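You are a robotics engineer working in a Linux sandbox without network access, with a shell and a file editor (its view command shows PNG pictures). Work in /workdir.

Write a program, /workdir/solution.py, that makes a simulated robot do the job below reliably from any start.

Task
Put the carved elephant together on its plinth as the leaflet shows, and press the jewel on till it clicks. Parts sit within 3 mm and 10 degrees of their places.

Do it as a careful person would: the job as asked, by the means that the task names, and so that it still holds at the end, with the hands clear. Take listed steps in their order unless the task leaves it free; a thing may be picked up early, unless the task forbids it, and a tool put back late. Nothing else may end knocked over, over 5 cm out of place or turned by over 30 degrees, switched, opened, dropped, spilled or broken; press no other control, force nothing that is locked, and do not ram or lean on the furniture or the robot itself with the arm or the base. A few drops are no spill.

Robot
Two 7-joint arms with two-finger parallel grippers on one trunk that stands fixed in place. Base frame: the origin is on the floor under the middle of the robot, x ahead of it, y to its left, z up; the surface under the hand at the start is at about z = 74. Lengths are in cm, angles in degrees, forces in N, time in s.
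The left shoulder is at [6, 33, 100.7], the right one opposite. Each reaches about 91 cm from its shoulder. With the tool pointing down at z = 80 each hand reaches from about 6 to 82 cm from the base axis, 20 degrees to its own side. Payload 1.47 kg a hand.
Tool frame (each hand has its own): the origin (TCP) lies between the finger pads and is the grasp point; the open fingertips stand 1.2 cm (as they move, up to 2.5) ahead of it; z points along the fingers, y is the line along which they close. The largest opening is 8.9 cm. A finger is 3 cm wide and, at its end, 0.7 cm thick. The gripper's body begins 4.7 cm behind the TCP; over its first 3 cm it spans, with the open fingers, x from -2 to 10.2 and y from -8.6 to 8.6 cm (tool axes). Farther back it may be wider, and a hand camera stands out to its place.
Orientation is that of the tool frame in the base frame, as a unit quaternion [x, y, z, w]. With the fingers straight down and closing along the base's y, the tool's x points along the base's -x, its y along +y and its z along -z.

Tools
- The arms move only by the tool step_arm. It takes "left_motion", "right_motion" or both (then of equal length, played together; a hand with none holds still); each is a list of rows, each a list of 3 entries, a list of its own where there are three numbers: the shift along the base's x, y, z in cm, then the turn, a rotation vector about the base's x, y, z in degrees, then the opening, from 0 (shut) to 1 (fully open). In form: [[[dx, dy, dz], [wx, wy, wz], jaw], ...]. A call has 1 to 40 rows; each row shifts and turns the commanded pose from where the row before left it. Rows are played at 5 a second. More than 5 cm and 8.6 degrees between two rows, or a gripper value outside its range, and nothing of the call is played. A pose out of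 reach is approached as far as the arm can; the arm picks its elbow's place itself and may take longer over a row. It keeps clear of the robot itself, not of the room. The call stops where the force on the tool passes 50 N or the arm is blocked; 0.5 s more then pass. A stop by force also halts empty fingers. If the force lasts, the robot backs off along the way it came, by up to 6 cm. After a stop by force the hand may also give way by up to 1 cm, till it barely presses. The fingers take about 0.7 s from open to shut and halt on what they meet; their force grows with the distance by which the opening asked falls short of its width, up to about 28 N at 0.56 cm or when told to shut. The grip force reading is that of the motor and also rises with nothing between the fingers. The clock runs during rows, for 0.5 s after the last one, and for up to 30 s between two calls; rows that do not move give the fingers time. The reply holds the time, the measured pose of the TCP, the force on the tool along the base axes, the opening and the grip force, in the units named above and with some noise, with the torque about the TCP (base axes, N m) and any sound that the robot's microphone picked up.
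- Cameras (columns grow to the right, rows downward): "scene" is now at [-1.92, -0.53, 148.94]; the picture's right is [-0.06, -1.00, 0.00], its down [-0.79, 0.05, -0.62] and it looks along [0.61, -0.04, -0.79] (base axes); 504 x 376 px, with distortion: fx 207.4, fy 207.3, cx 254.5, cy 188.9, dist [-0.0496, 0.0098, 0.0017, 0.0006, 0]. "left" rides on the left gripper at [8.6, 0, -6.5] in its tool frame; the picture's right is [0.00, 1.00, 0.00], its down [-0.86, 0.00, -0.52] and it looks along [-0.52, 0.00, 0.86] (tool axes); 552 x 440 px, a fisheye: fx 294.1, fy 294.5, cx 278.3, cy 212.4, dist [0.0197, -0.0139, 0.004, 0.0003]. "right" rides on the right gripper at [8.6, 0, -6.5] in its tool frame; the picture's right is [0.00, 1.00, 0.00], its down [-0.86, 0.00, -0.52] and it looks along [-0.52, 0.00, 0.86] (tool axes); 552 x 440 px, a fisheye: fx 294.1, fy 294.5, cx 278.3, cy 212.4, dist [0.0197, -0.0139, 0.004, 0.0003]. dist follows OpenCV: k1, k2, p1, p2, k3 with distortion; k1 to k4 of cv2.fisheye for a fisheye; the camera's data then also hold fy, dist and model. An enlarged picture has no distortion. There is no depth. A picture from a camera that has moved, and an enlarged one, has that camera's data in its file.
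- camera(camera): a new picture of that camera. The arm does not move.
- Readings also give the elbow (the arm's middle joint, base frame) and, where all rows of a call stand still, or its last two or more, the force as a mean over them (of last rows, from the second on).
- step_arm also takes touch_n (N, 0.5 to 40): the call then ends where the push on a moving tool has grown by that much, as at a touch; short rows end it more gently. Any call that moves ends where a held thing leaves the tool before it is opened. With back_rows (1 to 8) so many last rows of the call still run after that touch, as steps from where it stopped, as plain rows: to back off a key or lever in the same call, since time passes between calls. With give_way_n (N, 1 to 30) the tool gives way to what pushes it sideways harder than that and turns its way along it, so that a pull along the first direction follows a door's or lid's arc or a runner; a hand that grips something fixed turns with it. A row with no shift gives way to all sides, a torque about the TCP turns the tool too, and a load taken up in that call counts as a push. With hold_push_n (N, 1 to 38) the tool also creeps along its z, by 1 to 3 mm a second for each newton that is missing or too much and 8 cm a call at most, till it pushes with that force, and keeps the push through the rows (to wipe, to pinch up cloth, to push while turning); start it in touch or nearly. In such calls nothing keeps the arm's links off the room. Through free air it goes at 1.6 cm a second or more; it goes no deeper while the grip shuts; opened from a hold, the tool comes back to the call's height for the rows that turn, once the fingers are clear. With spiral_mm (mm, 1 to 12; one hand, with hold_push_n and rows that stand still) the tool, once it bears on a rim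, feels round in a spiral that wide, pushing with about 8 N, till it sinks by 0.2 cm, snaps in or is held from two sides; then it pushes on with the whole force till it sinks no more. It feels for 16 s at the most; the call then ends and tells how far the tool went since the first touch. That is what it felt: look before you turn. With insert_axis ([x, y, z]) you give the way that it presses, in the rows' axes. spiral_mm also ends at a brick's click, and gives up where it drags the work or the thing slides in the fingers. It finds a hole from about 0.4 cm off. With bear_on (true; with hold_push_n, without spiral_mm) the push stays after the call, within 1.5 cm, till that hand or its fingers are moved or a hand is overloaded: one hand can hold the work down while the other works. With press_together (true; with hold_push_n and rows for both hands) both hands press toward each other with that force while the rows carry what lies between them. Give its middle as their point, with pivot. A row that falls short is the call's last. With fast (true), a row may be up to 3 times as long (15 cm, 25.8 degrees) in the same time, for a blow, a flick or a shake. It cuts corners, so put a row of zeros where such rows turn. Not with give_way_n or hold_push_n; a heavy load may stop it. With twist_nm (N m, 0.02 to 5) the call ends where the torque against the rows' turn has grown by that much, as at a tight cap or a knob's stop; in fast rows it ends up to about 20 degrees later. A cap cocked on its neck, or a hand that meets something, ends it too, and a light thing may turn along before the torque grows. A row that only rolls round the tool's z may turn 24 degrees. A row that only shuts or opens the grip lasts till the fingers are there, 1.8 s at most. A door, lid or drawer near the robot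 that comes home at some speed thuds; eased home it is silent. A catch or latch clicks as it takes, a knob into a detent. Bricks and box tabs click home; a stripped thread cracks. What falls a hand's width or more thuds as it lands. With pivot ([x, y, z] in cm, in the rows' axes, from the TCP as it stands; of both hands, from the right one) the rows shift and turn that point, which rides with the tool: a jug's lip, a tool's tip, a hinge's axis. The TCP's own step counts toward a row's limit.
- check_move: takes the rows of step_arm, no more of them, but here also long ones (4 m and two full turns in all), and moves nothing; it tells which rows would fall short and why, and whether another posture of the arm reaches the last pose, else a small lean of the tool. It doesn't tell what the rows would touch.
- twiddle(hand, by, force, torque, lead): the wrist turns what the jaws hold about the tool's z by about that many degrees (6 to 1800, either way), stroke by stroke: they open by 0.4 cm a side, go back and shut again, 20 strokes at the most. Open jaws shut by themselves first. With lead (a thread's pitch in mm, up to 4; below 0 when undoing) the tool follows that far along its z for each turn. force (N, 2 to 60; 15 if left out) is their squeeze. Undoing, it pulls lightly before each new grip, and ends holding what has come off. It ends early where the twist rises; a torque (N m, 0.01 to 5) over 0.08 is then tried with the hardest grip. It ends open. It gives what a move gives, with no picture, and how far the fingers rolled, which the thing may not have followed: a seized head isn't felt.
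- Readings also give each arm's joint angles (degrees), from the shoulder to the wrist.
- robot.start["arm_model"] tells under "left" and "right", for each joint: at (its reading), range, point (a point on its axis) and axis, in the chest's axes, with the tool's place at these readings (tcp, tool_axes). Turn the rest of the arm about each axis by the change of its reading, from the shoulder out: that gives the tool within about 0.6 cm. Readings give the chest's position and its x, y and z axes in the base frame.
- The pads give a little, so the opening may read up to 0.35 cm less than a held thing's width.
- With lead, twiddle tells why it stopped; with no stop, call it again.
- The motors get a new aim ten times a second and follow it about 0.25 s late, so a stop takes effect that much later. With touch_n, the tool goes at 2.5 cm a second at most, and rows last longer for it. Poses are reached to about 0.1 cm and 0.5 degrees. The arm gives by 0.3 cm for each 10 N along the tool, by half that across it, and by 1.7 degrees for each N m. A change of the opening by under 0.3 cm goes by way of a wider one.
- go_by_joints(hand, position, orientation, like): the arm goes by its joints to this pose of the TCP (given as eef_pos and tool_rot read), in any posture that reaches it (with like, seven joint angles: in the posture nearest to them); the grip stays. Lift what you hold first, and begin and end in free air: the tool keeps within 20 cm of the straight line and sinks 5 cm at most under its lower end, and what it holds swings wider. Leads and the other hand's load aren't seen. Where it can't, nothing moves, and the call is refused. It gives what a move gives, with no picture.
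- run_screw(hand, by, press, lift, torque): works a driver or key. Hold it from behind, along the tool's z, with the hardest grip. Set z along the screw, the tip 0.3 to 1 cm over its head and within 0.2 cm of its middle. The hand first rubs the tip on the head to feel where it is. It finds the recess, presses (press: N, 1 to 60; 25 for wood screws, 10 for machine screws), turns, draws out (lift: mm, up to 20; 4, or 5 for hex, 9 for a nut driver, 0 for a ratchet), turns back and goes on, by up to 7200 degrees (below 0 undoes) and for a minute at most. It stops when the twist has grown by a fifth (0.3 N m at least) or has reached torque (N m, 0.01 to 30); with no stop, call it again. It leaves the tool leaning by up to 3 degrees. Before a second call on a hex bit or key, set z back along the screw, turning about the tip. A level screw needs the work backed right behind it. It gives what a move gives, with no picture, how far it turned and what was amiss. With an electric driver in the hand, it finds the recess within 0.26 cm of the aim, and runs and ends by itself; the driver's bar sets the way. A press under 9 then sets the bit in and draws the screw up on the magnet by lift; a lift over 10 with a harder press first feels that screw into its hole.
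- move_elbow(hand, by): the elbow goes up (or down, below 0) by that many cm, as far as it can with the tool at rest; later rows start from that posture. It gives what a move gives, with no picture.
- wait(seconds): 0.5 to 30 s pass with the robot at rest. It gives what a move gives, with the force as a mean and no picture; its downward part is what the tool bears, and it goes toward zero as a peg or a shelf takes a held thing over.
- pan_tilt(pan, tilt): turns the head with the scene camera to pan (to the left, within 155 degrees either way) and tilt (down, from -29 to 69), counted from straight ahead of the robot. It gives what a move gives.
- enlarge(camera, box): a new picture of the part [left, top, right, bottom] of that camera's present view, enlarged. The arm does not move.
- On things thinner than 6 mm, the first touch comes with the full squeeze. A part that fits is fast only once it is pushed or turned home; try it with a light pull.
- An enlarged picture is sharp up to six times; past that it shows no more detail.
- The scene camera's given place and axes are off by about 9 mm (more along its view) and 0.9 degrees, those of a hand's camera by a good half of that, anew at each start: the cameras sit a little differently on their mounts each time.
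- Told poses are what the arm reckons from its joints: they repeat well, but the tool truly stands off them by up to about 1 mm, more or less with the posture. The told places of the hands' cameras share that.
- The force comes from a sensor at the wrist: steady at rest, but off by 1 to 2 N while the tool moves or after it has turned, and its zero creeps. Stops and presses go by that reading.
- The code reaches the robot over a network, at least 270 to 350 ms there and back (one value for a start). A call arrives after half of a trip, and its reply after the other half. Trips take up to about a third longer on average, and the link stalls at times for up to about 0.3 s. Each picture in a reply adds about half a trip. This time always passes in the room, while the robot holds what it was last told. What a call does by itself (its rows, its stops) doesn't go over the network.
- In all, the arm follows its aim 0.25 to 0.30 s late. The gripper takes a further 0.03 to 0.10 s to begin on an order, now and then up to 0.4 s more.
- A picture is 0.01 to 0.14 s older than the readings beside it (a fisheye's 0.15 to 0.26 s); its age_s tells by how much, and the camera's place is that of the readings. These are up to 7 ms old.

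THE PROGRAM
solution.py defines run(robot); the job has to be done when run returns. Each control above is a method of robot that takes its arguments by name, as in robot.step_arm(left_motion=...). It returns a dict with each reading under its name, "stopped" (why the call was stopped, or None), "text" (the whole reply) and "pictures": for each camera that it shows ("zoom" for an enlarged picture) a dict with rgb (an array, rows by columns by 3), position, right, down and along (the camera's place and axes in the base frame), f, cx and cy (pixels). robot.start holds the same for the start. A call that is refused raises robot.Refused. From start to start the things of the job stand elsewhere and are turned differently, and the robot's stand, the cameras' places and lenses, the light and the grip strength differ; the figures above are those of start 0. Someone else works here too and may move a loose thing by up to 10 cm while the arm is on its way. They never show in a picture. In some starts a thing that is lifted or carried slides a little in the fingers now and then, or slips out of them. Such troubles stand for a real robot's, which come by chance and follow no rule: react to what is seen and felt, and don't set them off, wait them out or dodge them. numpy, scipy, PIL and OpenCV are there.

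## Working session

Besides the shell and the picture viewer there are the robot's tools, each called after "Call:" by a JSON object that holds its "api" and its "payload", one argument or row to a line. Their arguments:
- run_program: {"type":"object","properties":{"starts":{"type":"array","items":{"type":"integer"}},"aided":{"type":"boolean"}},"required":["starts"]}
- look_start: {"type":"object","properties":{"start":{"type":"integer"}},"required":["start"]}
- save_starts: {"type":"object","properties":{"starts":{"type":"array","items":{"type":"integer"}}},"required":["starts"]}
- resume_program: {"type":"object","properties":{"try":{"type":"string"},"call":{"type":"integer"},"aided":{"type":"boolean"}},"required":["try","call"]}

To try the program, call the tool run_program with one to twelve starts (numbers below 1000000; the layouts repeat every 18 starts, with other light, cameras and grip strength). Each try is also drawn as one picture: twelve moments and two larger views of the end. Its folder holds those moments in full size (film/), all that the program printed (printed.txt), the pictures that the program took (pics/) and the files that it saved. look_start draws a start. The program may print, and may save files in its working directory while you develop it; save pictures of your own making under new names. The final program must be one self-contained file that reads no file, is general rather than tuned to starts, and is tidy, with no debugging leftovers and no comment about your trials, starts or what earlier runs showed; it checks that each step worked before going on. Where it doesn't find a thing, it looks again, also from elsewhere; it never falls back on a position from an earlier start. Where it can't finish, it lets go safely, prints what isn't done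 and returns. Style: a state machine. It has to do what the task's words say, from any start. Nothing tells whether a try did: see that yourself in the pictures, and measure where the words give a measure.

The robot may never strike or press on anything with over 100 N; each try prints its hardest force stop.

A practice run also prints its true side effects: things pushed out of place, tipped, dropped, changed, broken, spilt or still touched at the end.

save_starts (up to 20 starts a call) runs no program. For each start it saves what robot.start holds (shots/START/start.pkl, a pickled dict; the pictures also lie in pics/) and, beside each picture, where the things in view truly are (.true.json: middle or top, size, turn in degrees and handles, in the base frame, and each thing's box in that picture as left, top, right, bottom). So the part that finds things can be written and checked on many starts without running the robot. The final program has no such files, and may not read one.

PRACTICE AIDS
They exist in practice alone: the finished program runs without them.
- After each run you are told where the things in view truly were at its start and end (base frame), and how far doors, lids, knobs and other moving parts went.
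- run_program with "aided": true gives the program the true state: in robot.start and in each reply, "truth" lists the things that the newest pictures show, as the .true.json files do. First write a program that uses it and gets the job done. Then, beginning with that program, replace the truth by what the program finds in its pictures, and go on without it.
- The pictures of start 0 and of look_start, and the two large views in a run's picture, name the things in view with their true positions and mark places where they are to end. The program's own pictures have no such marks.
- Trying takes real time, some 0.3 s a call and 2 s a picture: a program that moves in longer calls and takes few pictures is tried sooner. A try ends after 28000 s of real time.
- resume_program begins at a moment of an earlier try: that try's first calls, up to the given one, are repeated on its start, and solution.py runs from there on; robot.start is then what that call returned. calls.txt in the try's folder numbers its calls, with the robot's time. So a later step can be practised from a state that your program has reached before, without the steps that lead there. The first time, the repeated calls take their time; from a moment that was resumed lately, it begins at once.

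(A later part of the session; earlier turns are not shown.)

```bash
cd /workdir; cat src/50_world.py src/60_rig.py
```

```text
# ---------------------------------------------------------------- planning

WALL_GAP = 2.0
LEAFLET_ROOM = Shape(("paper", np.vstack([box((-1.0, 18), (-22, 22), [0]), box((12.5, 15), (-22, 22), [28])])))
FAR = 3.0


class Setback(Exception):
    """A step did not work."""


class World:
    """What is known of the table, the things on it and the robot.  Walls stand behind it and to its right."""

    def __init__(self, hands):
        self.hands, self.table, self.things = hands, None, []

    def known(self, *without):
        return [self.table] + [thing for thing in self.things if thing not in without]

    def scene(self):
        return self.known() + [finger for hand in self.hands for finger in hand.fingers]

    def of(self, kind):
        return [thing for thing in self.things if thing.kind is kind]

    def clearance(self, moving, without=(), reach=FAR):
        """The least gap between each set of balls and the room; beyond the reach it is not worked out."""
        flat = moving.reshape(-1, 4)
        points, radii = flat[:, :3], flat[:, 3]
        x, y, z = apply(inverse(self.table.pose), points).T
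        gaps = np.minimum.reduce([z + 0.1, TABLE_HALF[0] + WALL_GAP - x, TABLE_HALF[1] + WALL_GAP + y]) - radii
        low, high = points.min(0, initial=np.inf), points.max(0, initial=-np.inf)
        for thing in self.known(*without)[1:]:
            shape, pose = LEAFLET_ROOM if thing.kind is LEAFLET else thing.shape, thing.pose
            centre = apply(pose, shape.centre)
            if box_distance(centre, low, high) < shape.radius + reach + 6:
                near = np.flatnonzero(length(points - centre) - radii < shape.radius + reach)
                distance = shape.distance(apply(inverse(pose), points[near]), radii[near] + reach)
                gaps[near] = np.minimum(gaps[near], distance - radii[near])
        return np.minimum(gaps.reshape(moving.shape[:-1]).min(-1), reach)

    def arm_clearance(self, hand, postures, heed_other=True):
        """The least gap between the whole arm with its load and anything else, in each posture."""
        tips, palm, links = np.split(hand.balls(postures), [-hand.bulk, -len(hand.arm.links)], axis=1)
        gripper = np.concatenate([tips[:, ::6], palm], 1)
        gaps = [self.clearance(np.concatenate([tips, palm, links[:, hand.arm.links > 2]], 1),
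                               [hand.load, hand.other.load]),
                ball_gaps(gripper, links[:, hand.arm.links < 5])]
        if heed_other:
            gaps.append(ball_gaps(np.concatenate([gripper, links], 1), hand.other.balls()) - 1.5)
        return np.minimum.reduce(gaps)

    def postures(self, hand, tools, haste=0.0):
        """For each tool pose the best posture in which the links are clear of the room, and its cost."""
        options, costs = hand.arm.solve(tools)
        costs = costs + haste * np.abs(options - hand.posture).max(-1)
        postures, result = np.zeros((len(tools), 7)), np.full(len(tools), np.inf)
        order = np.argsort(costs, 1)
        for rank in (0, 1, 2, 3, 4, 6, 8, 11, 15):
            rows = np.flatnonzero(np.isinf(result) & np.isfinite(costs[np.arange(len(tools)), order[:, rank]]))
            tried = options[rows, order[rows, rank]]
            gaps = self.clearance(hand.arm.forward(tried)[1][:, hand.arm.links > 2], [hand.load, hand.other.load])
            postures[rows] = tried
            result[rows] = np.where(gaps > 1.2, costs[rows, order[rows, rank]] + 0.3 * (FAR - gaps), np.inf)
        return postures, result

    def way(self, hand, goal, heed_other=True):
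        """Postures that lead to the goal through free air, or None."""
        ends = np.array([hand.posture, goal])
        end_tools, end_gaps = hand.arm.forward(ends)[0], self.arm_clearance(hand, ends, heed_other)

        def roomy(postures):
            places = hand.arm.forward(postures)[0][:, :3, 3]
            needed = np.minimum(end_gaps, 1.5) - 0.2 + 0.15 * length(places[:, None] - end_tools[:, :3, 3])
            return self.arm_clearance(hand, postures, heed_other) >= np.minimum(needed.min(1), 2.5)

        def passable(first, last):
            postures = np.linspace(first, last, 3 + int(length((last - first) * hand.arm.LEVERS) / 1.5))
            places = hand.arm.forward(postures)[0][:, :3, 3]
            straight = np.linspace(places[0], places[-1], len(places))
            return (length(places - straight).max() < 17 and places[:, 2].min() > straight[:, 2].min() - 3
                    and roomy(postures[2::5]).all() and roomy(postures[1:-1]).all())

        if end_gaps[1] < 0.2:
            return None
        if passable(*ends):
            return [goal]
        inward = unit((hand.arm.shoulder * (1, 0.5, 1) - end_tools[:, :3, 3]) * (1, 1, 0))
        raised = [hand.arm.follow(shifted(end_tools, up * Z + back * inward), ends)[0]
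                  for up, back in ((6, 0), (10, 4), (18, 10))]
        random = np.random.default_rng(0)
        blends = random.dirichlet((1, 1, 1), 60) @ np.vstack([ends, REST_POSTURE]) + random.normal(0, 10, (60, 7))
        stops = np.clip(np.vstack([*raised, blends]), *(hand.arm.limits + [[8], [-8]]))
        stops = np.vstack([ends, stops[roomy(stops) & (stops[:, 3] > 35)]])
        weights = length((stops[:, None] - stops) * hand.arm.LEVERS) + 15
        checked = set()
        while len(checked) < 150:
            distances, previous = dijkstra(weights, indices=0, return_predecessors=True)
            if np.isinf(distances[1]):
                break
            route = [1]
            while route[0]:
                route.insert(0, previous[route[0]])
            for a, b in set(zip(route, route[1:])) - checked:
                checked.add((a, b))
                weights[a, b] = 0.7 * weights[a, b] if passable(stops[a], stops[b]) else np.inf
            if np.isfinite(weights[route[:-1], route[1:]]).all():
                return list(stops[route[1:]])
        return None


@dataclass
class Grasps:
    """Ways to hold a part: the tool's pose in the part's frame, the width, a cost and the number of the grip."""
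    tools: np.ndarray
    widths: np.ndarray
    costs: np.ndarray
    grips: np.ndarray


def opening_for(width):
    return np.minimum(width + 0.9, FULL_OPENING)


@cache
def grasps_of(kind):
    rows = []
    for number, (middle, closing, width, cost) in enumerate(kind.grips):
        base = shift(*middle) @ swing(Y, closing)
        turned = np.concatenate([base @ turns(Y, np.arange(0, 360, 15)) @ turn(Z, flip) for flip in (0, 180)])
        for deep, aside in itertools.product((0.25, 0.5, 0.9, 1.5, 2.4), (0, -0.6, 0.6, -1.1, 1.1)):
            unsafe = 0.6 / min(deep, 1.5) + 0.6 / (1.6 - abs(aside)) - 0.75
            rows += [(tool, width, cost + unsafe, number) for tool in turned @ shift(aside, 0, deep - fingertip(width))]
    tools, widths, costs, grips = map(np.array, zip(*rows))
    fingers = carried(tools, gripper_balls(opening_for(widths))).reshape(-1, 4)
    gaps = (kind.shape.distance(fingers[:, :3], fingers[:, 3] + 0.6) - fingers[:, 3]).reshape(len(tools), -1).min(1)
    costs = costs + 10 * np.maximum(0, 0.4 - gaps)
    return Grasps(*(values[gaps > 0.3] for values in (tools, widths, costs, grips)))


def present_grasp(hand):
    return Grasps(inverse(hand.load.local)[None], np.array([hand.width]), np.zeros(1), np.zeros(1, int))


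@dataclass
class Stance:
    """How a hand holds a part where it is taken or left."""
    hand: Hand
    part_pose: np.ndarray
    grasp: np.ndarray
    width: float
    posture: np.ndarray
    cost: float

    @property
    def opening(self):
        return opening_for(self.width)

    @property
    def tool(self):
        return self.part_pose @ self.grasp


class Stances:
    """The stances of one hand for each grasp and each of some poses of a part, examined only when needed.

    The empty hand comes and goes along its fingers.  The part comes and goes along its outlet, and upward beyond.
    """
    BACK_OFF, LIFT = 7.0, 5.0

    def __init__(self, world, hand, part, grasps, poses, outlet):
        self.world, self.hand, self.part, self.grasps, self.poses, self.outlet = world, hand, part, grasps, poses, outlet
        self.costs = np.array([self.estimate(pose @ grasps.tools) for pose in poses]).T
        self.examined = np.isinf(self.costs)
        self.postures = {}

    def estimate(self, tools):
        rise = tools[:, 2, :3]
        lowest = (tools[:, 2, 3] + rise[:, 2] * fingertip(self.grasps.widths) - 1.05 * np.abs(rise[:, 0])
                  - (opening_for(self.grasps.widths) / 2 + 0.6) * np.abs(rise[:, 1]))
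        stretch = self.hand.arm.stretch(tools)
        possible = (rise[:, 2] < 0.1) & (lowest > self.world.table.pose[2, 3] + 0.05) & (stretch < Arm.LONGEST)
        return np.where(possible, 0.8 * (1 + rise[:, 2]) + 0.2 * (1 - rise[:, 0]), np.inf)

    def examine(self, rows):
        """Works out the true cost of the most promising stance for each of the grasps."""
        columns = self.costs[rows].argmin(1)
        fresh = ~self.examined[rows, columns]
        rows, columns = rows[fresh], columns[fresh]
        self.examined[rows, columns] = True
        tools = self.poses[columns] @ self.grasps.tools[rows]
        gaps = np.ones(len(rows))
        grippers = carried(tools, gripper_balls(opening_for(self.grasps.widths[rows])))
        moves = [-back * tools[:, :3, 2] for back in (0, 1.5, 3.5, self.BACK_OFF)]
        moves += [np.tile(self.outlet + up * Z, (len(rows), 1)) for up in (0, self.LIFT / 2, self.LIFT)]
        for move in moves:
            live = np.flatnonzero(gaps > 0.15)
            moved = grippers[live] + np.insert(move[live], 3, 0, axis=1)[:, None]
            gaps[live] = np.minimum(gaps[live], self.world.clearance(moved, [self.part], 1.3) - 0.1 * length(move[live]))
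        self.costs[rows, columns] += np.where(gaps > 0.15, 5 * np.maximum(0, 0.5 - gaps), np.inf)

        rows, columns, tools = (values[gaps > 0.15] for values in (rows, columns, tools))
        postures, costs = self.world.postures(self.hand, tools)
        for end in (tools @ shift(0, 0, -self.BACK_OFF), shifted(tools, self.outlet + self.LIFT * Z)):
            live = np.flatnonzero(np.isfinite(costs))
            costs[live] += np.where(self.hand.arm.follow(end[live], postures[live])[1] < 50, 0, np.inf)
        self.costs[rows, columns] += costs
        self.postures.update(zip(zip(rows, columns), postures))

    def settled(self, rows):
        return self.examined[rows, self.costs[rows].argmin(1)]

    def proven(self, rows):
        return np.where(self.examined[rows], self.costs[rows], np.inf)

    def stance(self, row):
        column, grasps = self.proven(row).argmin(), self.grasps
        return Stance(self.hand, self.poses[column], grasps.tools[row], grasps.widths[row],
                      self.postures[row, column], self.costs[row, column] + grasps.costs[row])


def cheapest(tables, rows, count=1):
    """The numbers of so many grasps, out of the rows, that do about best in all the tables of stances."""
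    own = tables[0].grasps.costs[rows]
    for patience in itertools.count(0.0, 0.15):
        hoped = own + sum(table.costs[rows].min(1) for table in tables)
        proven = own + sum(table.proven(rows).min(1) for table in tables)
        best = np.argsort(proven)[:count]
        pending = np.flatnonzero((hoped < proven) & (hoped < proven[best[-1]] - patience))
        if not len(pending):
            return rows[best[np.isfinite(proven[best])]]
        batch = rows[pending[np.argsort(hoped[pending])[:200]]]
        for table in tables:
            table.examine(batch)
            batch = batch[np.isfinite(table.costs[batch].min(1))]


def assortment(table, count):
    """The best few stances for each grip."""
    grips = table.grasps.grips
    return [table.stance(row) for grip in np.unique(grips)
            for row in cheapest([table], np.flatnonzero(grips == grip), count)]


def direct_plans(takes, leaves):
    """The best pair of stances for taking and leaving a part with one grasp, if there is one."""
    rows = cheapest([leaves, takes], np.arange(len(takes.grasps.costs)))
    return [(takes.stance(row), leaves.stance(row)) for row in rows]


def handover_pair(kind, givings, takings):
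    """The best (cost, giver's stance, taker's grasp, taker's stance) that leave each other room, or None."""
    best = None
    spins = kind.spins[::max(1, len(kind.spins) // 8)]
    takings = [(stance, spin @ stance.grasp) for stance in takings for spin in spins]
    if not givings or not takings:
        return None
    tools = np.array([grasp for _, grasp in takings])
    opened = gripper_balls([stance.opening for stance, _ in takings])
    costs = np.array([stance.cost for stance, _ in takings])
    for giving in sorted(givings, key=lambda stance: stance.cost):
        totals = giving.cost + costs + 0.5 * (1 + tools[:, :3, 2] @ giving.grasp[:3, 2])
        rows = np.flatnonzero((tools[:, :3, 2] @ giving.grasp[:3, 2] < 0.3) & (totals < (best[0] if best else np.inf)))
        gaps = np.ones(len(rows))
        for giver_back, taker_back in ((0, 0), (0, 2), (2, 0), (0, 5), (5, 0)):
            giver = carried(giving.grasp, gripper_balls([giving.opening])[0] - (0, 0, giver_back, 0))
            gaps = np.minimum(gaps, ball_gaps(carried(tools[rows], opened[rows] - (0, 0, taker_back, 0)), giver))
            rows, gaps = rows[gaps > 0.4], gaps[gaps > 0.4]
        for row, total in zip(rows, totals[rows] + 2 * (1 - gaps)):
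            if best is None or total < best[0]:
                best = total, giving, tools[row], takings[row][0]
    return best


def meeting(world, giver, grasp):
    """The posture in which a hand should offer its load, and the one in which the other hand should wait."""
    taker = giver.other
    poses = np.tile(np.eye(4), (1500, 1, 1))
    poses[:, :3, :3] = Rotation.random(len(poses), random_state=0).as_matrix()
    front = world.table.pose[0, 3] - TABLE_HALF[0]
    poses[:, :3, 3] = np.random.default_rng(0).uniform((front + 10, -25, 88), (front + 22, 20, 104), (len(poses), 3))
    offers, takes = poses @ inverse(giver.load.local), poses @ grasp
    natural = sum((tools[:, :3, 2] * unit(poses[:, :3, 3] - hand.arm.shoulder - 25 * Z)).sum(1)
                  for hand, tools in ((giver, offers), (taker, takes)))
    rows = np.argsort(-natural)[:200]
    offers, takes = offers[rows], takes[rows]
    (giving, giver_costs), (taking, taker_costs) = world.postures(giver, offers), world.postures(taker, takes)
    waiting, change = taker.arm.follow(takes @ shift(0, 0, -Stances.BACK_OFF), taking)
    change += giver.arm.follow(offers @ shift(0, 0, -Stances.BACK_OFF), giving)[1]
    costs = giver_costs + taker_costs + change / 50 + 0.05 * poses[rows, 2, 3]
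    for row in np.argsort(costs)[:np.isfinite(costs).sum()]:
        stands = ((giver, giving[row, None]), (taker, np.array([taking[row], waiting[row]])))
        bulks = [hand.balls(postures)[0, -hand.bulk:] for hand, postures in stands]
        if ball_gaps(*bulks) > 1 and all(world.arm_clearance(*stand, False).min() > 2.5 for stand in stands):
            return giving[row], waiting[row]
    raise Setback("the hands find no place to meet")


def resting_stances(world, hand):
    """Stances for laying a hand's load on open table within easy reach of both hands, the roomier places first."""
    part, table = hand.load, world.table.pose
    spots = apply(table, grid(np.arange(-24, 5, 2), np.arange(-30, 31, 2), [0]))
    skins = np.vstack([apply(thing.pose, thing.shape.skin) for thing in world.known(part)[1:]])
    room = (cdist(spots[:, :2], skins[:, :2]) - 0.3 * (skins[:, 2] - table[2, 3])).min(1)
    merits = np.minimum(room, 7) - 0.12 * length((spots - (50, 0.3 * hand.arm.shoulder[1], 0))[:, :2])
    merits[room < 0.7 * part.shape.radius] = -np.inf
    gripper = carried(inverse(part.local), gripper_balls([opening_for(hand.width)])[0])
    while np.isfinite(merits).any():
        spot = spots[merits.argmax()]
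        merits[length(spots - spot) < 7] = -np.inf
        rests = np.array([shift(*spot) @ part.kind.resting(down, yaw) @ spin for down in part.kind.rests
                          for yaw in range(0, 360, 30) for spin in part.kind.spins])
        lowest = (carried(rests, gripper) @ (0, 0, 1, -1)).min(1) - spot[2]
        drops = np.maximum(0, 0.15 - lowest)
        rests, drops = (values[drops <= min(drops.min() + 0.05, 0.8)] for values in (rests, drops))
        if len(rests):
            options = Stances(world, hand, part, present_grasp(hand), shifted(rests, np.outer(drops, Z)), 2 * Z)
            if len(cheapest([options], np.arange(1))):
                stance = options.stance(0)
                stance.rest = rests[options.proven(0).argmin()]
                yield stance


# ------------------------------------------------------------------ moving

class Rig:
    """The robot's controls, guarded by what is known of the room."""

    def __init__(self, robot):
        self.robot, self.steady = robot, True
        self.hands = left, right = [Hand(robot.start, name) for name in ("left", "right")]
        left.other, right.other = right, left
        self.world = World(self.hands)

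    def ask(self, control, **arguments):
        try:
            return getattr(self.robot, control)(**arguments)
        except self.robot.Refused as refusal:
            raise Setback(f"the robot refused: {refusal}") from None

    def act(self, control, **arguments):
        reply = self.ask(control, **arguments)
        self.steady = control != "go_by_joints"
        for hand in self.hands:
            hand.read(reply)
        for hand in self.hands:
            if hand.load and hand.opening == 0 and hand.width < 0.4 * hand.load_width:
                raise Setback(f"the {hand.unload().kind.name} slipped out of the fingers")
        return reply

    def settle(self):
        if not self.steady:
            self.act("wait", seconds=0.5)

    def play(self, hand, rows, **options):
        rows = [[list(map(float, six[:3])), list(map(float, six[3:])), float(opening / FULL_OPENING)]
                for six, opening in rows]
        return self.act("step_arm", **{f"{hand.name}_motion": rows}, **options)

    def set_fingers(self, hand, *openings):
        if openings != (hand.opening,):
            hand.opening = openings[-1]
            self.play(hand, [(np.zeros(6), opening) for opening in openings])

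    def glide(self, hand, goal, first=2.0, last=2.0, **options):
        """Moves the tool straight to a pose; the first and the last rows are so long at most."""
        self.settle()
        start = hand.tool.pose
        six = np.concatenate([goal[:3, 3] - start[:3, 3], rotation_vector(goal @ inverse(start))])
        size, marks = max(length(six[:3]), length(six[3:]) / 4, 0.01), [0]
        fastest = 0.5 if options else 2.0
        while marks[-1] < size:
            row = first if first == last else min(first + 0.3 * marks[-1], last + 0.15 * (size - marks[-1]))
            marks.append(min(size, marks[-1] + max(min(row, fastest), size / 39)))
        return self.play(hand, [(six * row / size, hand.opening) for row in np.diff(marks)], **options)

    def sweep(self, hand, goal, **options):
        """Glides through what should be free air."""
        stopped = self.glide(hand, goal, **options)["stopped"]
        if stopped or length(hand.tool.pose[:3, 3] - goal[:3, 3]) > 0.6:
            raise Setback(stopped or "the arm fell short")

    def make_room(self, hand, goal):
        """Sends the other hand away if it stands near a glide to the goal."""
        postures = np.linspace(hand.posture, hand.arm.follow(goal[None], hand.posture)[0][0], 4)
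        if not hand.other.load and ball_gaps(hand.balls(postures), hand.other.balls()).min() < 1.5:
            self.park(hand.other)

    def travel(self, hand, posture):
        """Takes an arm to a posture round all obstacles; the other arm gives way if it has to."""
        if np.abs(posture - hand.posture).max() < 2:
            return
        way = self.world.way(hand, posture)
        if way is None and self.world.way(hand, posture, heed_other=False):
            if self.world.way(hand.other, REST_POSTURE) is None:
                self.follow(hand, self.world.way(hand, REST_POSTURE))
            self.follow(hand.other, self.world.way(hand.other, REST_POSTURE))
            way = self.world.way(hand, posture)
        self.follow(hand, way)

    def follow(self, hand, way):
        if way is None:
            raise Setback(f"the {hand.name} arm has no free way")
        for posture, pose in zip(way, hand.arm.forward(np.array(way))[0]):
            reply = self.act("go_by_joints", hand=hand.name, position=pose[:3, 3].tolist(), like=posture.tolist(),
                             orientation=Rotation.from_matrix(pose[:3, :3]).as_quat().tolist())
            if reply["stopped"]:
                raise Setback(reply["stopped"])

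    def park(self, *hands):
        for hand in hands:
            self.travel(hand, REST_POSTURE)

    def seize(self, hand, part, width):
        """Shuts the fingers on a part; if it is not between them, they open again."""
        opening = hand.opening
        self.set_fingers(hand, min(width + 0.2, opening - 0.35), 0)
        if not max(0.1, 0.85 * width - 0.45) < hand.width < 1.05 * width + 0.35:
            self.set_fingers(hand, opening)
            raise Setback(f"the fingers did not get hold of the {part.kind.name}")
        part.put(part.pose, hand.tool)
        hand.load, hand.load_width = part, hand.width

    def let_go(self, hand):
        self.set_fingers(hand, hand.width + 0.1, hand.width + 0.45, opening_for(hand.width))

    def back_off(self, hand):
        goal = hand.tool.pose @ shift(0, 0, -Stances.BACK_OFF)
        self.make_room(hand, goal)
        self.sweep(hand, goal, first=0.3)
```

```bash
cd /workdir; cat src/70_eyes.py dev/hook.py dev/dry.py dev/ld.py
```

```text
# ----------------------------------------------------------------- looking

def leverage(thing, point, slacks):
    """How a thing shifts at a point, and how it turns, for each freedom of the slacks."""
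    table = np.zeros((6, len(slacks), 6))
    for column, slack in enumerate(slacks):
        if thing is not None and thing.rides_on(slack.thing):
            frame = slack.thing.pose @ slack.frame
            table[:3, column, :3] = table[3:, column, 3:] = frame[:3, :3]
            table[:3, column, 3:] = np.radians(np.cross(frame[:3, :3].T, point - frame[:3, 3]).T)
    return table.reshape(6, -1)


class Study:
    """Gathers views till it is clear where a subject is, by itself or against a reference."""
    BEARINGS = [(azimuth, elevation) for elevation in (12, 30, 50, 72) for azimuth in range(-135, 136, 30)]

    def __init__(self, eyes, subject, slacks, point, radius, reference=None):
        self.eyes, self.world = eyes, eyes.world
        self.subject, self.reference, self.slacks, self.point, self.radius = subject, reference, slacks, point, radius
        self.things = [slack.thing for slack in slacks if slack.thing.kind]
        self.views, self.information = [], np.diag(np.concatenate([slack.deviations for slack in slacks]) ** -2.0)

    def promise(self, view, camera):
        """The information on the slacks that a view gives."""
        slacks = self.slacks + [Slack(view.wobble, camera.wobble)]
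        matrix = np.diag(np.concatenate([np.zeros(6 * len(self.slacks)), slacks[-1].deviations ** -2.0]))
        scale = view.scale(self.point)
        for thing in self.things:
            if length(thing.centre - self.point) < self.radius + thing.shape.radius:
                outline = view.outline(thing, self.world.scene(), 0.4 * scale)
                table = sensitivity(view, thing, outline, slacks) / (0.07 * scale + 1.2)
                table *= np.where(length(outline.contrasts) > 0.3, 1, 0.4)[:, None]
                matrix += table.T @ table * min(1, 40 / max(len(table), 1), len(table) / 12)
        return matrix[:-6, :-6] - matrix[:-6, -6:] @ np.linalg.solve(matrix[-6:, -6:], matrix[-6:, :-6])

    def doubt(self, more=0):
        """The expected error (cm) in the worst direction; turns count as at the end of a short lever."""
        table = leverage(self.subject, self.point, self.slacks) - leverage(self.reference, self.point, self.slacks)
        axis = self.subject.pose[:3, 2] * (self.subject.kind.period == ROUND)
        table[3:] = 0.03 * (np.eye(3) - np.outer(axis, axis)) @ table[3:]
        return np.sqrt(np.linalg.eigvalsh(table @ np.linalg.solve(self.information + more, table.T))[-1])

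    def look(self, camera):
        """Adds a picture by the camera as it stands, if the subject is in its sight."""
        foreseen = self.eyes.imagine(camera, camera.lens.pose[:3, 3], self.point, self.radius)
        if foreseen.outline(self.subject, self.world.scene(), 6).share > 0.15:
            view = self.eyes.look(camera, self.point, self.radius)
            if view:
                self.views.append(view)
                self.information = self.information + self.promise(view, camera)

    def look_from_elsewhere(self, hand):
        """Takes a free hand to where its camera helps most.  Tells whether there is such a place."""
        gains = []
        for azimuth, elevation in self.BEARINGS:
            direction = apply(turn(Z, azimuth) @ turn(Y, elevation), X)
            foreseen = self.eyes.imagine(hand.camera, self.point - 28 * direction, self.point, self.radius, hand)
            more = self.promise(foreseen, hand.camera)
            gains.append((self.doubt(more) + 0.1 * self.doubt(more - 0.9 * self.information), direction))
        for _, direction in sorted(gains, key=lambda gain: gain[0])[:30]:
            posture = self.eyes.vantage(hand, self.point, direction)
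            if posture is not None:
                self.eyes.rig.travel(hand, posture)
                self.look(hand.camera)
                return True
        return False

    def fit(self, reach):
        wobbles = [Slack(view.wobble, view.camera.wobble, np.eye(4)) for view in self.views]
        match(self.views, self.things, self.slacks + wobbles, self.world.scene(), reach)

    def support(self, thing):
        return support(self.views, thing, self.world.scene())

    def pursue(self, cameras, helper, tolerance, reach):
        """Looks with the cameras as they stand, then with the helping hand from elsewhere if doubt remains."""
        for camera in cameras:
            self.look(camera)
        for _ in range(2):
            if helper is None or self.doubt() < tolerance or not self.look_from_elsewhere(helper):
                break
        self.fit(reach)
        return self


class Eyes:
    """Takes pictures with the three cameras and keeps the world's things up to date."""
    STOCK = {PLINTH: 1, SADDLE: 1, BODY: 1, HEAD: 1, LEG: 4, JEWEL: 1, CUP: 1,
             EAR_HOLDER: 1, LEG_HOLDER: 1, TUSK_REST: 1, EAR: 2, TUSK: 2, TAIL: 1}

    def __init__(self, rig):
        self.rig, self.world, self.head = rig, rig.world, None

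    def screens(self, *hands):
        """Balls round all of the arms but their fingers."""
        return np.vstack([hand.balls()[-hand.bulk:] for hand in hands])

    def imagine(self, camera, eye, point, radius, moved=None):
        """The view of a point that a camera would have from some place, with one hand out of the picture."""
        lens = Thing(local=shift(*eye) @ swing(Z, point - eye), parent=Thing())
        lens.put(lens.local, Thing(local=shift(*eye)))
        focal = min(camera.size[1] / 2 * length(point - eye) / radius, 6 * camera.focal)
        hands = [hand for hand in self.rig.hands if hand is not moved]
        frozen = {moved.tool: shift(0, 0, 0)} if moved else {}
        return View(lens, focal, camera.size / 2, camera.size, frozen=frozen, spheres=self.screens(*hands))

    def look(self, camera, point, radius):
        """An enlarged picture of a ball, or None if the camera faces away from it."""
        window = camera.window(point, radius)
        if window is None:
            return None
        self.rig.settle()
        picture = self.rig.ask("enlarge", camera=camera.name, box=window)["pictures"]["zoom"]
        return self.view(camera, picture, picture["rgb"])

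    def view(self, camera, picture, rgb):
        if camera is not self.head:
            camera.carrier.local = told_pose(picture) @ inverse(camera.mount)
        frozen = {thing: thing.local for hand in self.rig.hands for thing in [hand.tool] + hand.fingers}
        view = View(camera.lens, picture["f"], (picture["cx"], picture["cy"]), rgb.shape[1::-1], rgb, frozen,
                    self.screens(*self.rig.hands))
        view.camera = camera
        return view

    def vantage(self, hand, point, direction, distances=(22, 28, 36)):
        """A posture, with a free way to it, in which a hand's camera sees a point in that direction; or None."""
        ray = shift(*point) @ swing(Z, direction)
        choices = grid(range(0, 360, 30), distances, (0, -20))
        lenses = np.array([ray @ turn(Z, roll) @ shift(0, 0, -far) @ turn(X, aim) for roll, far, aim in choices])
        postures, costs = self.world.postures(hand, lenses @ inverse(hand.camera.mount), haste=0.01)
        order = np.argsort(costs + 0.03 * choices[:, 1])[:np.isfinite(costs).sum()]
        roomy = [row for row in order[:12] if self.world.arm_clearance(hand, postures[row, None])[0] > 2.6]
        return next((postures[row] for row in roomy[:2] if self.world.way(hand, postures[row])), None)

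    def find_table(self, pan):
        """Turns the head and seeks the table and the leaflet.  The head's camera is tied to the table from then on."""
        self.rig.act("pan_tilt", pan=pan, tilt=50)
        picture = self.rig.ask("camera", camera="scene")["pictures"]["scene"]
        matrix = np.array([[picture["f"], 0, picture["cx"]], [0, picture["fy"], picture["cy"]], [0, 0, 1]])
        self.head = Camera("scene", picture, Thing(local=told_pose(picture)), wobble=(0.15, 0.1))
        whole = [self.view(self.head, picture, cv2.undistort(picture["rgb"], matrix, np.array(picture["dist"])))]
        ahead = np.array([65, -5, TABLE_HEIGHT])
        leaflets = search(whole, LEAFLET, turns(Z, np.arange(-20, 21, 5)), LEAFLET.places(ahead + 10 * X, (25, 25, 0)),
                          [], enough=0.4)
        tables = search(whole, TABLE, turns(Z, [-3, 0, 3]), TABLE.places(ahead, (20, 20, 0)), [], enough=0.3)
        if not tables or not leaflets:
            raise Setback("the table with the leaflet is not in sight")
        table, leaflet = tables[0], leaflets[0]
        tiles = self.tiles(table)
        for views, reach in ((whole, 3), (tiles, 1)):
            match(views, [table], [Slack(table, (2, 2, 1.5, 1, 1, 2))], leaflets, reach)
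        self.head.carrier.put(self.head.carrier.pose, table)
        table.local = shift(*table.pose[:2, 3], TABLE_HEIGHT) @ turn(Z, heading(table.pose))
        leaflet.put(leaflet.pose, table)
        for views, reach in ((whole, 4), (whole + tiles, 1)):
            match(views, leaflets, [resting_slack(leaflet, 3)], tables, reach)
        self.world.table, self.world.things = table, leaflets
        return tiles

    def tiles(self, table):
        views = [self.look(self.head, spot, 16.5) for spot in apply(table.pose, grid((14, -17), (31, 0, -31), [0]))]
        return [view for view in views if view]

    def missing(self):
        return Counter(self.STOCK) - Counter(thing.kind for thing in self.world.things)

    def haunts(self, kind, thorough):
        """Pairs of poses and places in which a kind of thing is sought, the likelier first."""
        table = self.world.table.pose[:3, 3]
        if thorough or kind not in (EAR, TUSK):
            places = kind.places(table, TABLE_HALF)
            poses = kind.resting_poses(kind.rests if thorough or kind is TAIL else kind.rests[:1])
            yield poses, places
            if thorough and kind.grips:
                beside = self.world.clearance(np.insert(places + 3 * Z, 3, 0, axis=1)[:, None]) < FAR
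                yield poses, np.vstack([places[beside] + up * Z for up in (0.7, 1.8)])

    def review(self, views):
        """Strikes out the loose things that the views show to be gone from their places."""
        for thing in list(self.world.things):
            if thing.parent is self.world.table and thing.kind is not LEAFLET:
                match(views, [thing], [resting_slack(thing, 0.3, 3)], self.world.scene(), 0.5)
            score, share = support(views, thing, self.world.scene())
            if thing.parent is None or (thing.parent is self.world.table and share > 0.5 and score < 0.5):
                self.world.things.remove(thing)

    def take_stock(self, views, thorough):
        """Adds the missing things that the views show: first the plain ones, then those among or behind them."""
        for enough in (0.72, 0.6):
            for kind in self.missing():
                for poses, places in self.haunts(kind, thorough):
                    if self.missing()[kind]:
                        for thing in search(views, kind, poses, places, self.world.known(), self.missing()[kind], enough):
                            thing.put(thing.pose, self.world.table)
                            self.world.things.append(thing)
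            self.fill_berths(views)

    def fill_berths(self, views):
        for holder in [thing for thing in self.world.things if thing.kind in BERTHS]:
            kind, berths, _ = BERTHS[holder.kind]
            for thing in [Thing(kind, berth, holder) for berth in berths]:
                if self.missing()[kind] and all(length(thing.centre - t.centre) > 2 for t in self.world.of(kind)):
                    match(views, [thing], [resting_slack(thing)], self.world.scene(), 0.4)
                    if support(views, thing, self.world.scene())[0] > 0.5:
                        self.world.things.append(thing)

    def calibrate(self):
        """Finds how the cameras truly sit, by looking at the things round the plinth from several sides."""
        world, table, plinth = self.world, self.world.table, self.world.of(PLINTH)[0]
        marks = [thing for thing in world.things if angle_between(thing.pose[:3, 2], Z) < 1 and thing.parent is table]
        slacks = [Slack(table, (2, 2, 0.3, 0.02, 0.02, 1.5)), Slack(self.head.lens, (1, 0.7))]
        slacks += [resting_slack(thing, 0.4, 3) for thing in marks]
        views = self.tiles(table)
        for hand in self.rig.hands:
            slacks.append(Slack(hand.camera.lens, (0.5, 0.5, 0.9, 0.5, 0.5, 0.5), hand.camera.mount))
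            toward = swing(X, (plinth.centre - hand.arm.shoulder) * (1, 1, 0))
            count = len(views)
            for azimuth, elevation, far in ((0, 65, 38), (-65, 45, 24), (65, 45, 24), (0, 30, 26), (0, 88, 22)):
                direction = apply(toward @ turn(Z, azimuth) @ turn(Y, elevation), X)
                posture = self.vantage(hand, plinth.centre, direction, (far, far + 6))
                if posture is not None:
                    self.rig.travel(hand, posture)
                    views.append(self.look(hand.camera, plinth.centre, 0.5 * far))
                    reach = 1.2 if len(views) > count + 1 else 3.0
                    match(views[6:], marks, slacks[:1] + slacks[2 + len(marks):], world.scene(), reach)
            if len(views) < count + 3 or support(views[count:], plinth, world.scene())[0] < 0.5:
                raise Setback(f"the {hand.name} camera got no good views of the plinth")
            self.rig.park(hand)
        wobbles = [Slack(view.wobble, view.camera.wobble) for view in views if view.camera is not self.head]
        match(views, marks + [table], slacks + wobbles, world.scene(), 0.7)
        return views




# ===================== development hook =====================
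import builtins, pickle, time, os, glob, io, traceback, types
cv2.setNumThreads(1)
np.set_printoptions(suppress=True, precision=2, linewidth=220)
_LOG = open('log.txt', 'w'); _D = dict(calls=0, clock=0.0, pic=0, truth={}, job=None, t0=time.time())
def log(*a): builtins.print('%4d %6.1f' % (_D['calls'], _D['clock']), *a, file=_LOG, flush=True)
def print(*a): log('!!', *a); builtins.print(('%d ' % _D['calls'] + ' '.join(map(str, a)))[:110])
class _Robot:
    def __init__(s, r): s._r = r; s.start = r.start; s.Refused = r.Refused
    def __getattr__(s, name):
        def call(**kw):
            try: r = getattr(s._r, name)(**kw)
            except s._r.Refused as e: log('REFUSED', name, e); raise
            _D['calls'] += 1; _D['clock'] = r.get('clock', _D['clock'])
            if r.get('truth'): _D['truth'] = r['truth']
            h = kw.get('hand') or next((k[:-7] for k in kw if k.endswith('_motion')), None)
            if h:
                heard = [l for l in r['text'].split('\n') if any(w in l for w in ('sound', 'heard', 'click', 'thud'))]
                extra = 'dq %.0f' % np.abs(np.subtract(kw['like'], r[h + '_joint angles'])).max() if 'like' in kw else 'rows %d %s' % (len(kw[h + '_motion']), {k: v for k, v in kw.items() if not k.endswith('_motion')} or '')
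                log('   ', name[:4], h[0], np.array(r[h + '_eef_pos']), 'F', r[h + '_contact_force'], 'w', r[h + '_width'], 'q', np.round(r[h + '_joint angles']).astype(int), extra, (r['stopped'] or '')[:150], *heard)
            return r
        return call
def _draw(view, things, scene, size=330):
    sc = size / view.size[1]; im = cv2.resize((255 * (view.rgb[..., ::-1] / 255) ** .7).astype(np.uint8), None, fx=sc, fy=sc, interpolation=cv2.INTER_AREA)
    for k, t in enumerate(things):
        for p in (view.outline(t, scene, 5 / sc).pixels + .5) * sc: im[int(p[1]), int(p[0])] = (0, 255, 0) if k == 0 else (255, 255, 0)
    cv2.putText(im, '%s %.2f/%.2f' % (view.camera.name, *view.support(things[0], scene)), (3, 12), 0, .42, (0, 255, 255), 1)
    return im
def _sheet(views, things, tag, size=330):
    if not views: return
    job = _D['job']; sc = job.world.scene(); ims = [_draw(v, things + [f for h in job.rig.hands for f in h.fingers], sc, size) for v in views]
    rows = [np.hstack(ims[k:k + 4]) for k in range(0, len(ims), 4)]; w = max(r.shape[1] for r in rows)
    cv2.imwrite('d%04d_%s.jpg' % (_D['calls'], tag), np.vstack([np.pad(r, ((0, 0), (0, w - r.shape[1]), (0, 0))) for r in rows]), [1, 92])
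def _true(t):
    c = [x for x in _D['truth'] or [] if x['name'].endswith(t.kind.name)]
    if not c: return ''
    x = min(c, key=lambda x: length(t.centre - x['centre'])); return 'true-est %s yaw %s/%.0f tilt %s' % (x['centre'] - t.centre, x.get('yaw'), heading(t.pose), x.get('tilt'))
_fit = Study.fit
def _fit2(s, reach):
    before = s.subject.pose; r = _fit(s, reach); job = _D['job']
    log('  fit', s.subject.kind.name, [v.camera.name[0] for v in s.views], 'moved', twist(inverse(before) @ s.subject.pose), 'doubt %.3f' % s.doubt(), 'sup', np.array(s.support(s.subject)),
        *(['ref', np.array(s.support(s.reference)), 'err', np.array(job.step.error(s.subject))] if s.reference else []), _true(s.subject))
    _sheet(s.views, [s.subject] + [t for t in s.things if t is not s.subject], job.state.name.lower() + '_' + s.subject.kind.name); return r
Study.fit = _fit2
_stock = Eyes.take_stock
def _stock2(s, views, *a, **k):
    old = list(s.world.things); r = _stock(s, views, *a, **k)
    log('  stock', ', '.join('%s %.2f %s' % (t.kind.name, support(views, t, s.world.scene())[0], t.centre[:2].round()) for t in s.world.things if t not in old), 'MISSING', [k.name for k in s.missing().elements()])
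    _sheet(views, s.world.known(), 'stock', 376); return r
Eyes.take_stock = _stock2
_cal = Eyes.calibrate
def _cal2(s):
    views = _cal(s); w = s.world; _sheet(views[6:], w.of(PLINTH) + w.known(), 'cal')
    log('  cal table', twist(w.table.pose) - [*TABLE_HALF, 0, 0, 0], 'leaflet', twist(w.of(LEAFLET)[0].pose), 'plinth', twist(w.of(PLINTH)[0].pose), _true(w.of(PLINTH)[0]))
    for c in [s.head] + [h.camera for h in w.hands]: log('  lens', c.name, twist(inverse(c.mount) @ c.lens.local), [twist(v.wobble.local)[:3].round(2).tolist() for v in views[6:] if v.camera is c])
Eyes.calibrate = _cal2
def _named(): return {k: v for k, v in globals().items() if isinstance(v, (type, Kind, Shape, types.FunctionType)) and getattr(v, '__module__', None) == __name__}
class _P(pickle.Pickler):
    def persistent_id(s, o):
        if isinstance(o, _Robot): return 'robot'
        if isinstance(o, State): return 'State.' + o.name
        return s.ids.get(id(o))
class _U(pickle.Unpickler):
    def persistent_load(s, n): return s.robot if n == 'robot' else eval(n)
def _save(job):
    if job.state.name in ('PICK', 'APPROACH', 'DONE'): return
    keep = job.study, job.stances; job.stances = {}
    if job.state.name != 'PLAN': job.study = None
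    else:
        for v in job.study.views: v.__dict__.pop('colours', None)
    with open('s%04d_%s.pkl' % (_D['calls'], job.state.name), 'wb') as f:
        p = _P(f); N = _named(); p.ids = {id(v): k for k, v in N.items()}; p.ids.update({id(v.shape): k + '.shape' for k, v in N.items() if isinstance(v, Kind)}); p.dump(job)
    job.study, job.stances = keep
def _load(path, robot):
    u = _U(open(path, 'rb')); u.robot = robot; return u.load()
def _wrap(name):
    f = getattr(Job, name)
    def g(job):
        _D['job'] = job; _save(job); t = time.process_time(); log(name.upper(), job.step.name, '(real %.0f cpu %.0f)' % (time.time() - _D['t0'], t))
        if STOP and (job.step.name, name.upper()) == STOP: return State.DONE
        r = f(job)
        if name in ('plan', 'route') and job.stance: s = job.stance; log('  stance', s.hand.name, 'cost %.1f tilt %.0f' % (s.cost, angle_between(s.tool[:3, 2], -Z)), 'tip', apply(s.grasp, [0, 0, fingertip(s.width)]), 'dir', s.grasp[:3, 2], 'q', s.posture.round())
        return r
    setattr(Job, name, g)
for _s in State:
    if _s is not State.DONE: _wrap(_s.name.lower())
Job.PATIENCE = 3
def run(robot):
    robot = _Robot(robot)
    try:
        if RESUME: _D['calls'] = int(os.path.basename(RESUME)[1:5]); _load('/workdir/' + RESUME, robot).run()
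        else: Job(robot).run()
    except Exception: log(traceback.format_exc()); raise
    log('END real %.0f cpu %.0f' % (time.time() - _D['t0'], time.process_time()))
"""dry run of the state machine with a kinematic robot and perfect sight: dry.py RUN_startS/sNNNN ..."""
exec(open('/workdir/dev/ld.py').read())
class Dry:
    class Refused(Exception): pass
    def __init__(s,job): s.job=job; s.start={}; s.q={h.name:h.posture.copy() for h in job.rig.hands}; s.w={h.name:h.width for h in job.rig.hands}; s.H={h.name:h for h in job.rig.hands}; s.clock=0; s.pics=0
    def pose(s,n): return s.H[n].arm.forward(s.q[n][None])[0][0]
    def reply(s,stopped=None):
        r=dict(stopped=stopped,text='click',clock=s.clock)
        for n in s.q: P=s.pose(n); r.update({n+'_eef_pos':P[:3,3],n+'_tool_rot':Rotation.from_matrix(P[:3,:3]).as_quat(),n+'_joint angles':s.q[n],n+'_contact_force':[0,0,0],n+'_width':round(s.w[n],2)})
        return r
    def wait(s,seconds): s.clock+=.9; return s.reply()
    def go_by_joints(s,hand,position,orientation,like): s.clock+=1.2+np.abs(s.q[hand]-like).max()/55; s.q[hand]=np.array(like); return s.reply()
    def enlarge(s,camera,box):
        c=s.job.eyes.head if camera=='scene' else s.H[camera].camera; P=c.carrier.pose@c.mount; s.pics+=1
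        return dict(pictures=dict(zoom=dict(rgb=np.zeros((c.size[1],c.size[0],3),np.uint8),f=c.focal*.7,cx=c.centre[0],cy=c.centre[1],position=P[:3,3],right=P[:3,0],down=P[:3,1],along=P[:3,2])))
    def step_arm(s,left_motion=None,right_motion=None,**kw):
        n='left' if left_motion else 'right'; rows=left_motion or right_motion; h=s.H[n]; st=s.job.state.name; s.clock+=.9+.2*len(rows)
        d=np.sum([r[0] for r in rows],0); w=np.sum([r[1] for r in rows],0); stop=None; assert len(rows)<=40 and max(length(np.array(r[1])) for r in rows)<8.6
        if kw and h.load and st in('INSERT','SET_DOWN','PRESS'):
            left=s.job.step.error(h.load)[1] if st!='SET_DOWN' else (h.balls()[:-h.bulk]@(0,0,1,-1)).min()-s.job.world.table.pose[2,3]
            if length(d)>left: d=unit(d)*left; stop='touch'
        if length(d)+length(w)>1e-3:
            P=s.pose(n); G=shifted(about(P[:3,3],turn(w))@P,d); q,c=h.arm.follow(G[None],s.q[n])
            if np.isfinite(c[0]): s.q[n]=q[0]
            else: s.notes.append('short@'+st)
        o=rows[-1][2]*FULL_OPENING; s.w[n]=o if o>0 else s.w[n] if h.load else s.job.stance.width if st in('PICK','HAND_OVER') else 0
        return s.reply(stop)
def match(*a,**k): pass
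def support(*a,**k): return 1.,1.
_sheet=lambda *a,**k:None
_look=Eyes.look
def _look2(s,camera,point,radius):
    if _look(s,camera,point,radius): v=s.imagine(camera,camera.lens.pose[:3,3],point,radius); v.camera=camera; return v
Eyes.look=_look2
def dry(p,prep=None):
    global _LOG,print
    job=load(p); _LOG=open('/workdir/v/dry_%s.txt'%p.split('/')[0].split('start')[1],'w'); r=Dry(job); r.notes=[]; job.rig.robot=_Robot(r); t0=time.time(); _D['calls']=0
    print=lambda *a:(log('!!',*a),r.notes.append(' '.join(a)[:70]))
    if prep: prep(job)
    job.run(); T=open(_LOG.name).read()
    builtins.print(p,'sim %.0f calls %d pics %d cpu %.0f'%(r.clock,_D['calls'],r.pics,time.time()-t0),'HO',re.findall(r'HAND_OVER (.*?) \(',T),'SD',re.findall(r'SET_DOWN (.*?) \(',T),r.notes,flush=True)
if 'dry.py' in sys.argv[0]:
    for p in sys.argv[1:]: dry(p)
exec(open('/workdir/dev/dv.py').read())
os.chdir('/workdir/v'); exec(open('/workdir/dev/hook.py').read()); RESUME=STOP=None; print=builtins.print; _LOG=sys.stdout
def load(p):
    j=_load(sorted(glob.glob('/workdir/runs/'+p+'*.pkl'))[0],None); _D['job']=j; return j
_save=lambda j:None
```

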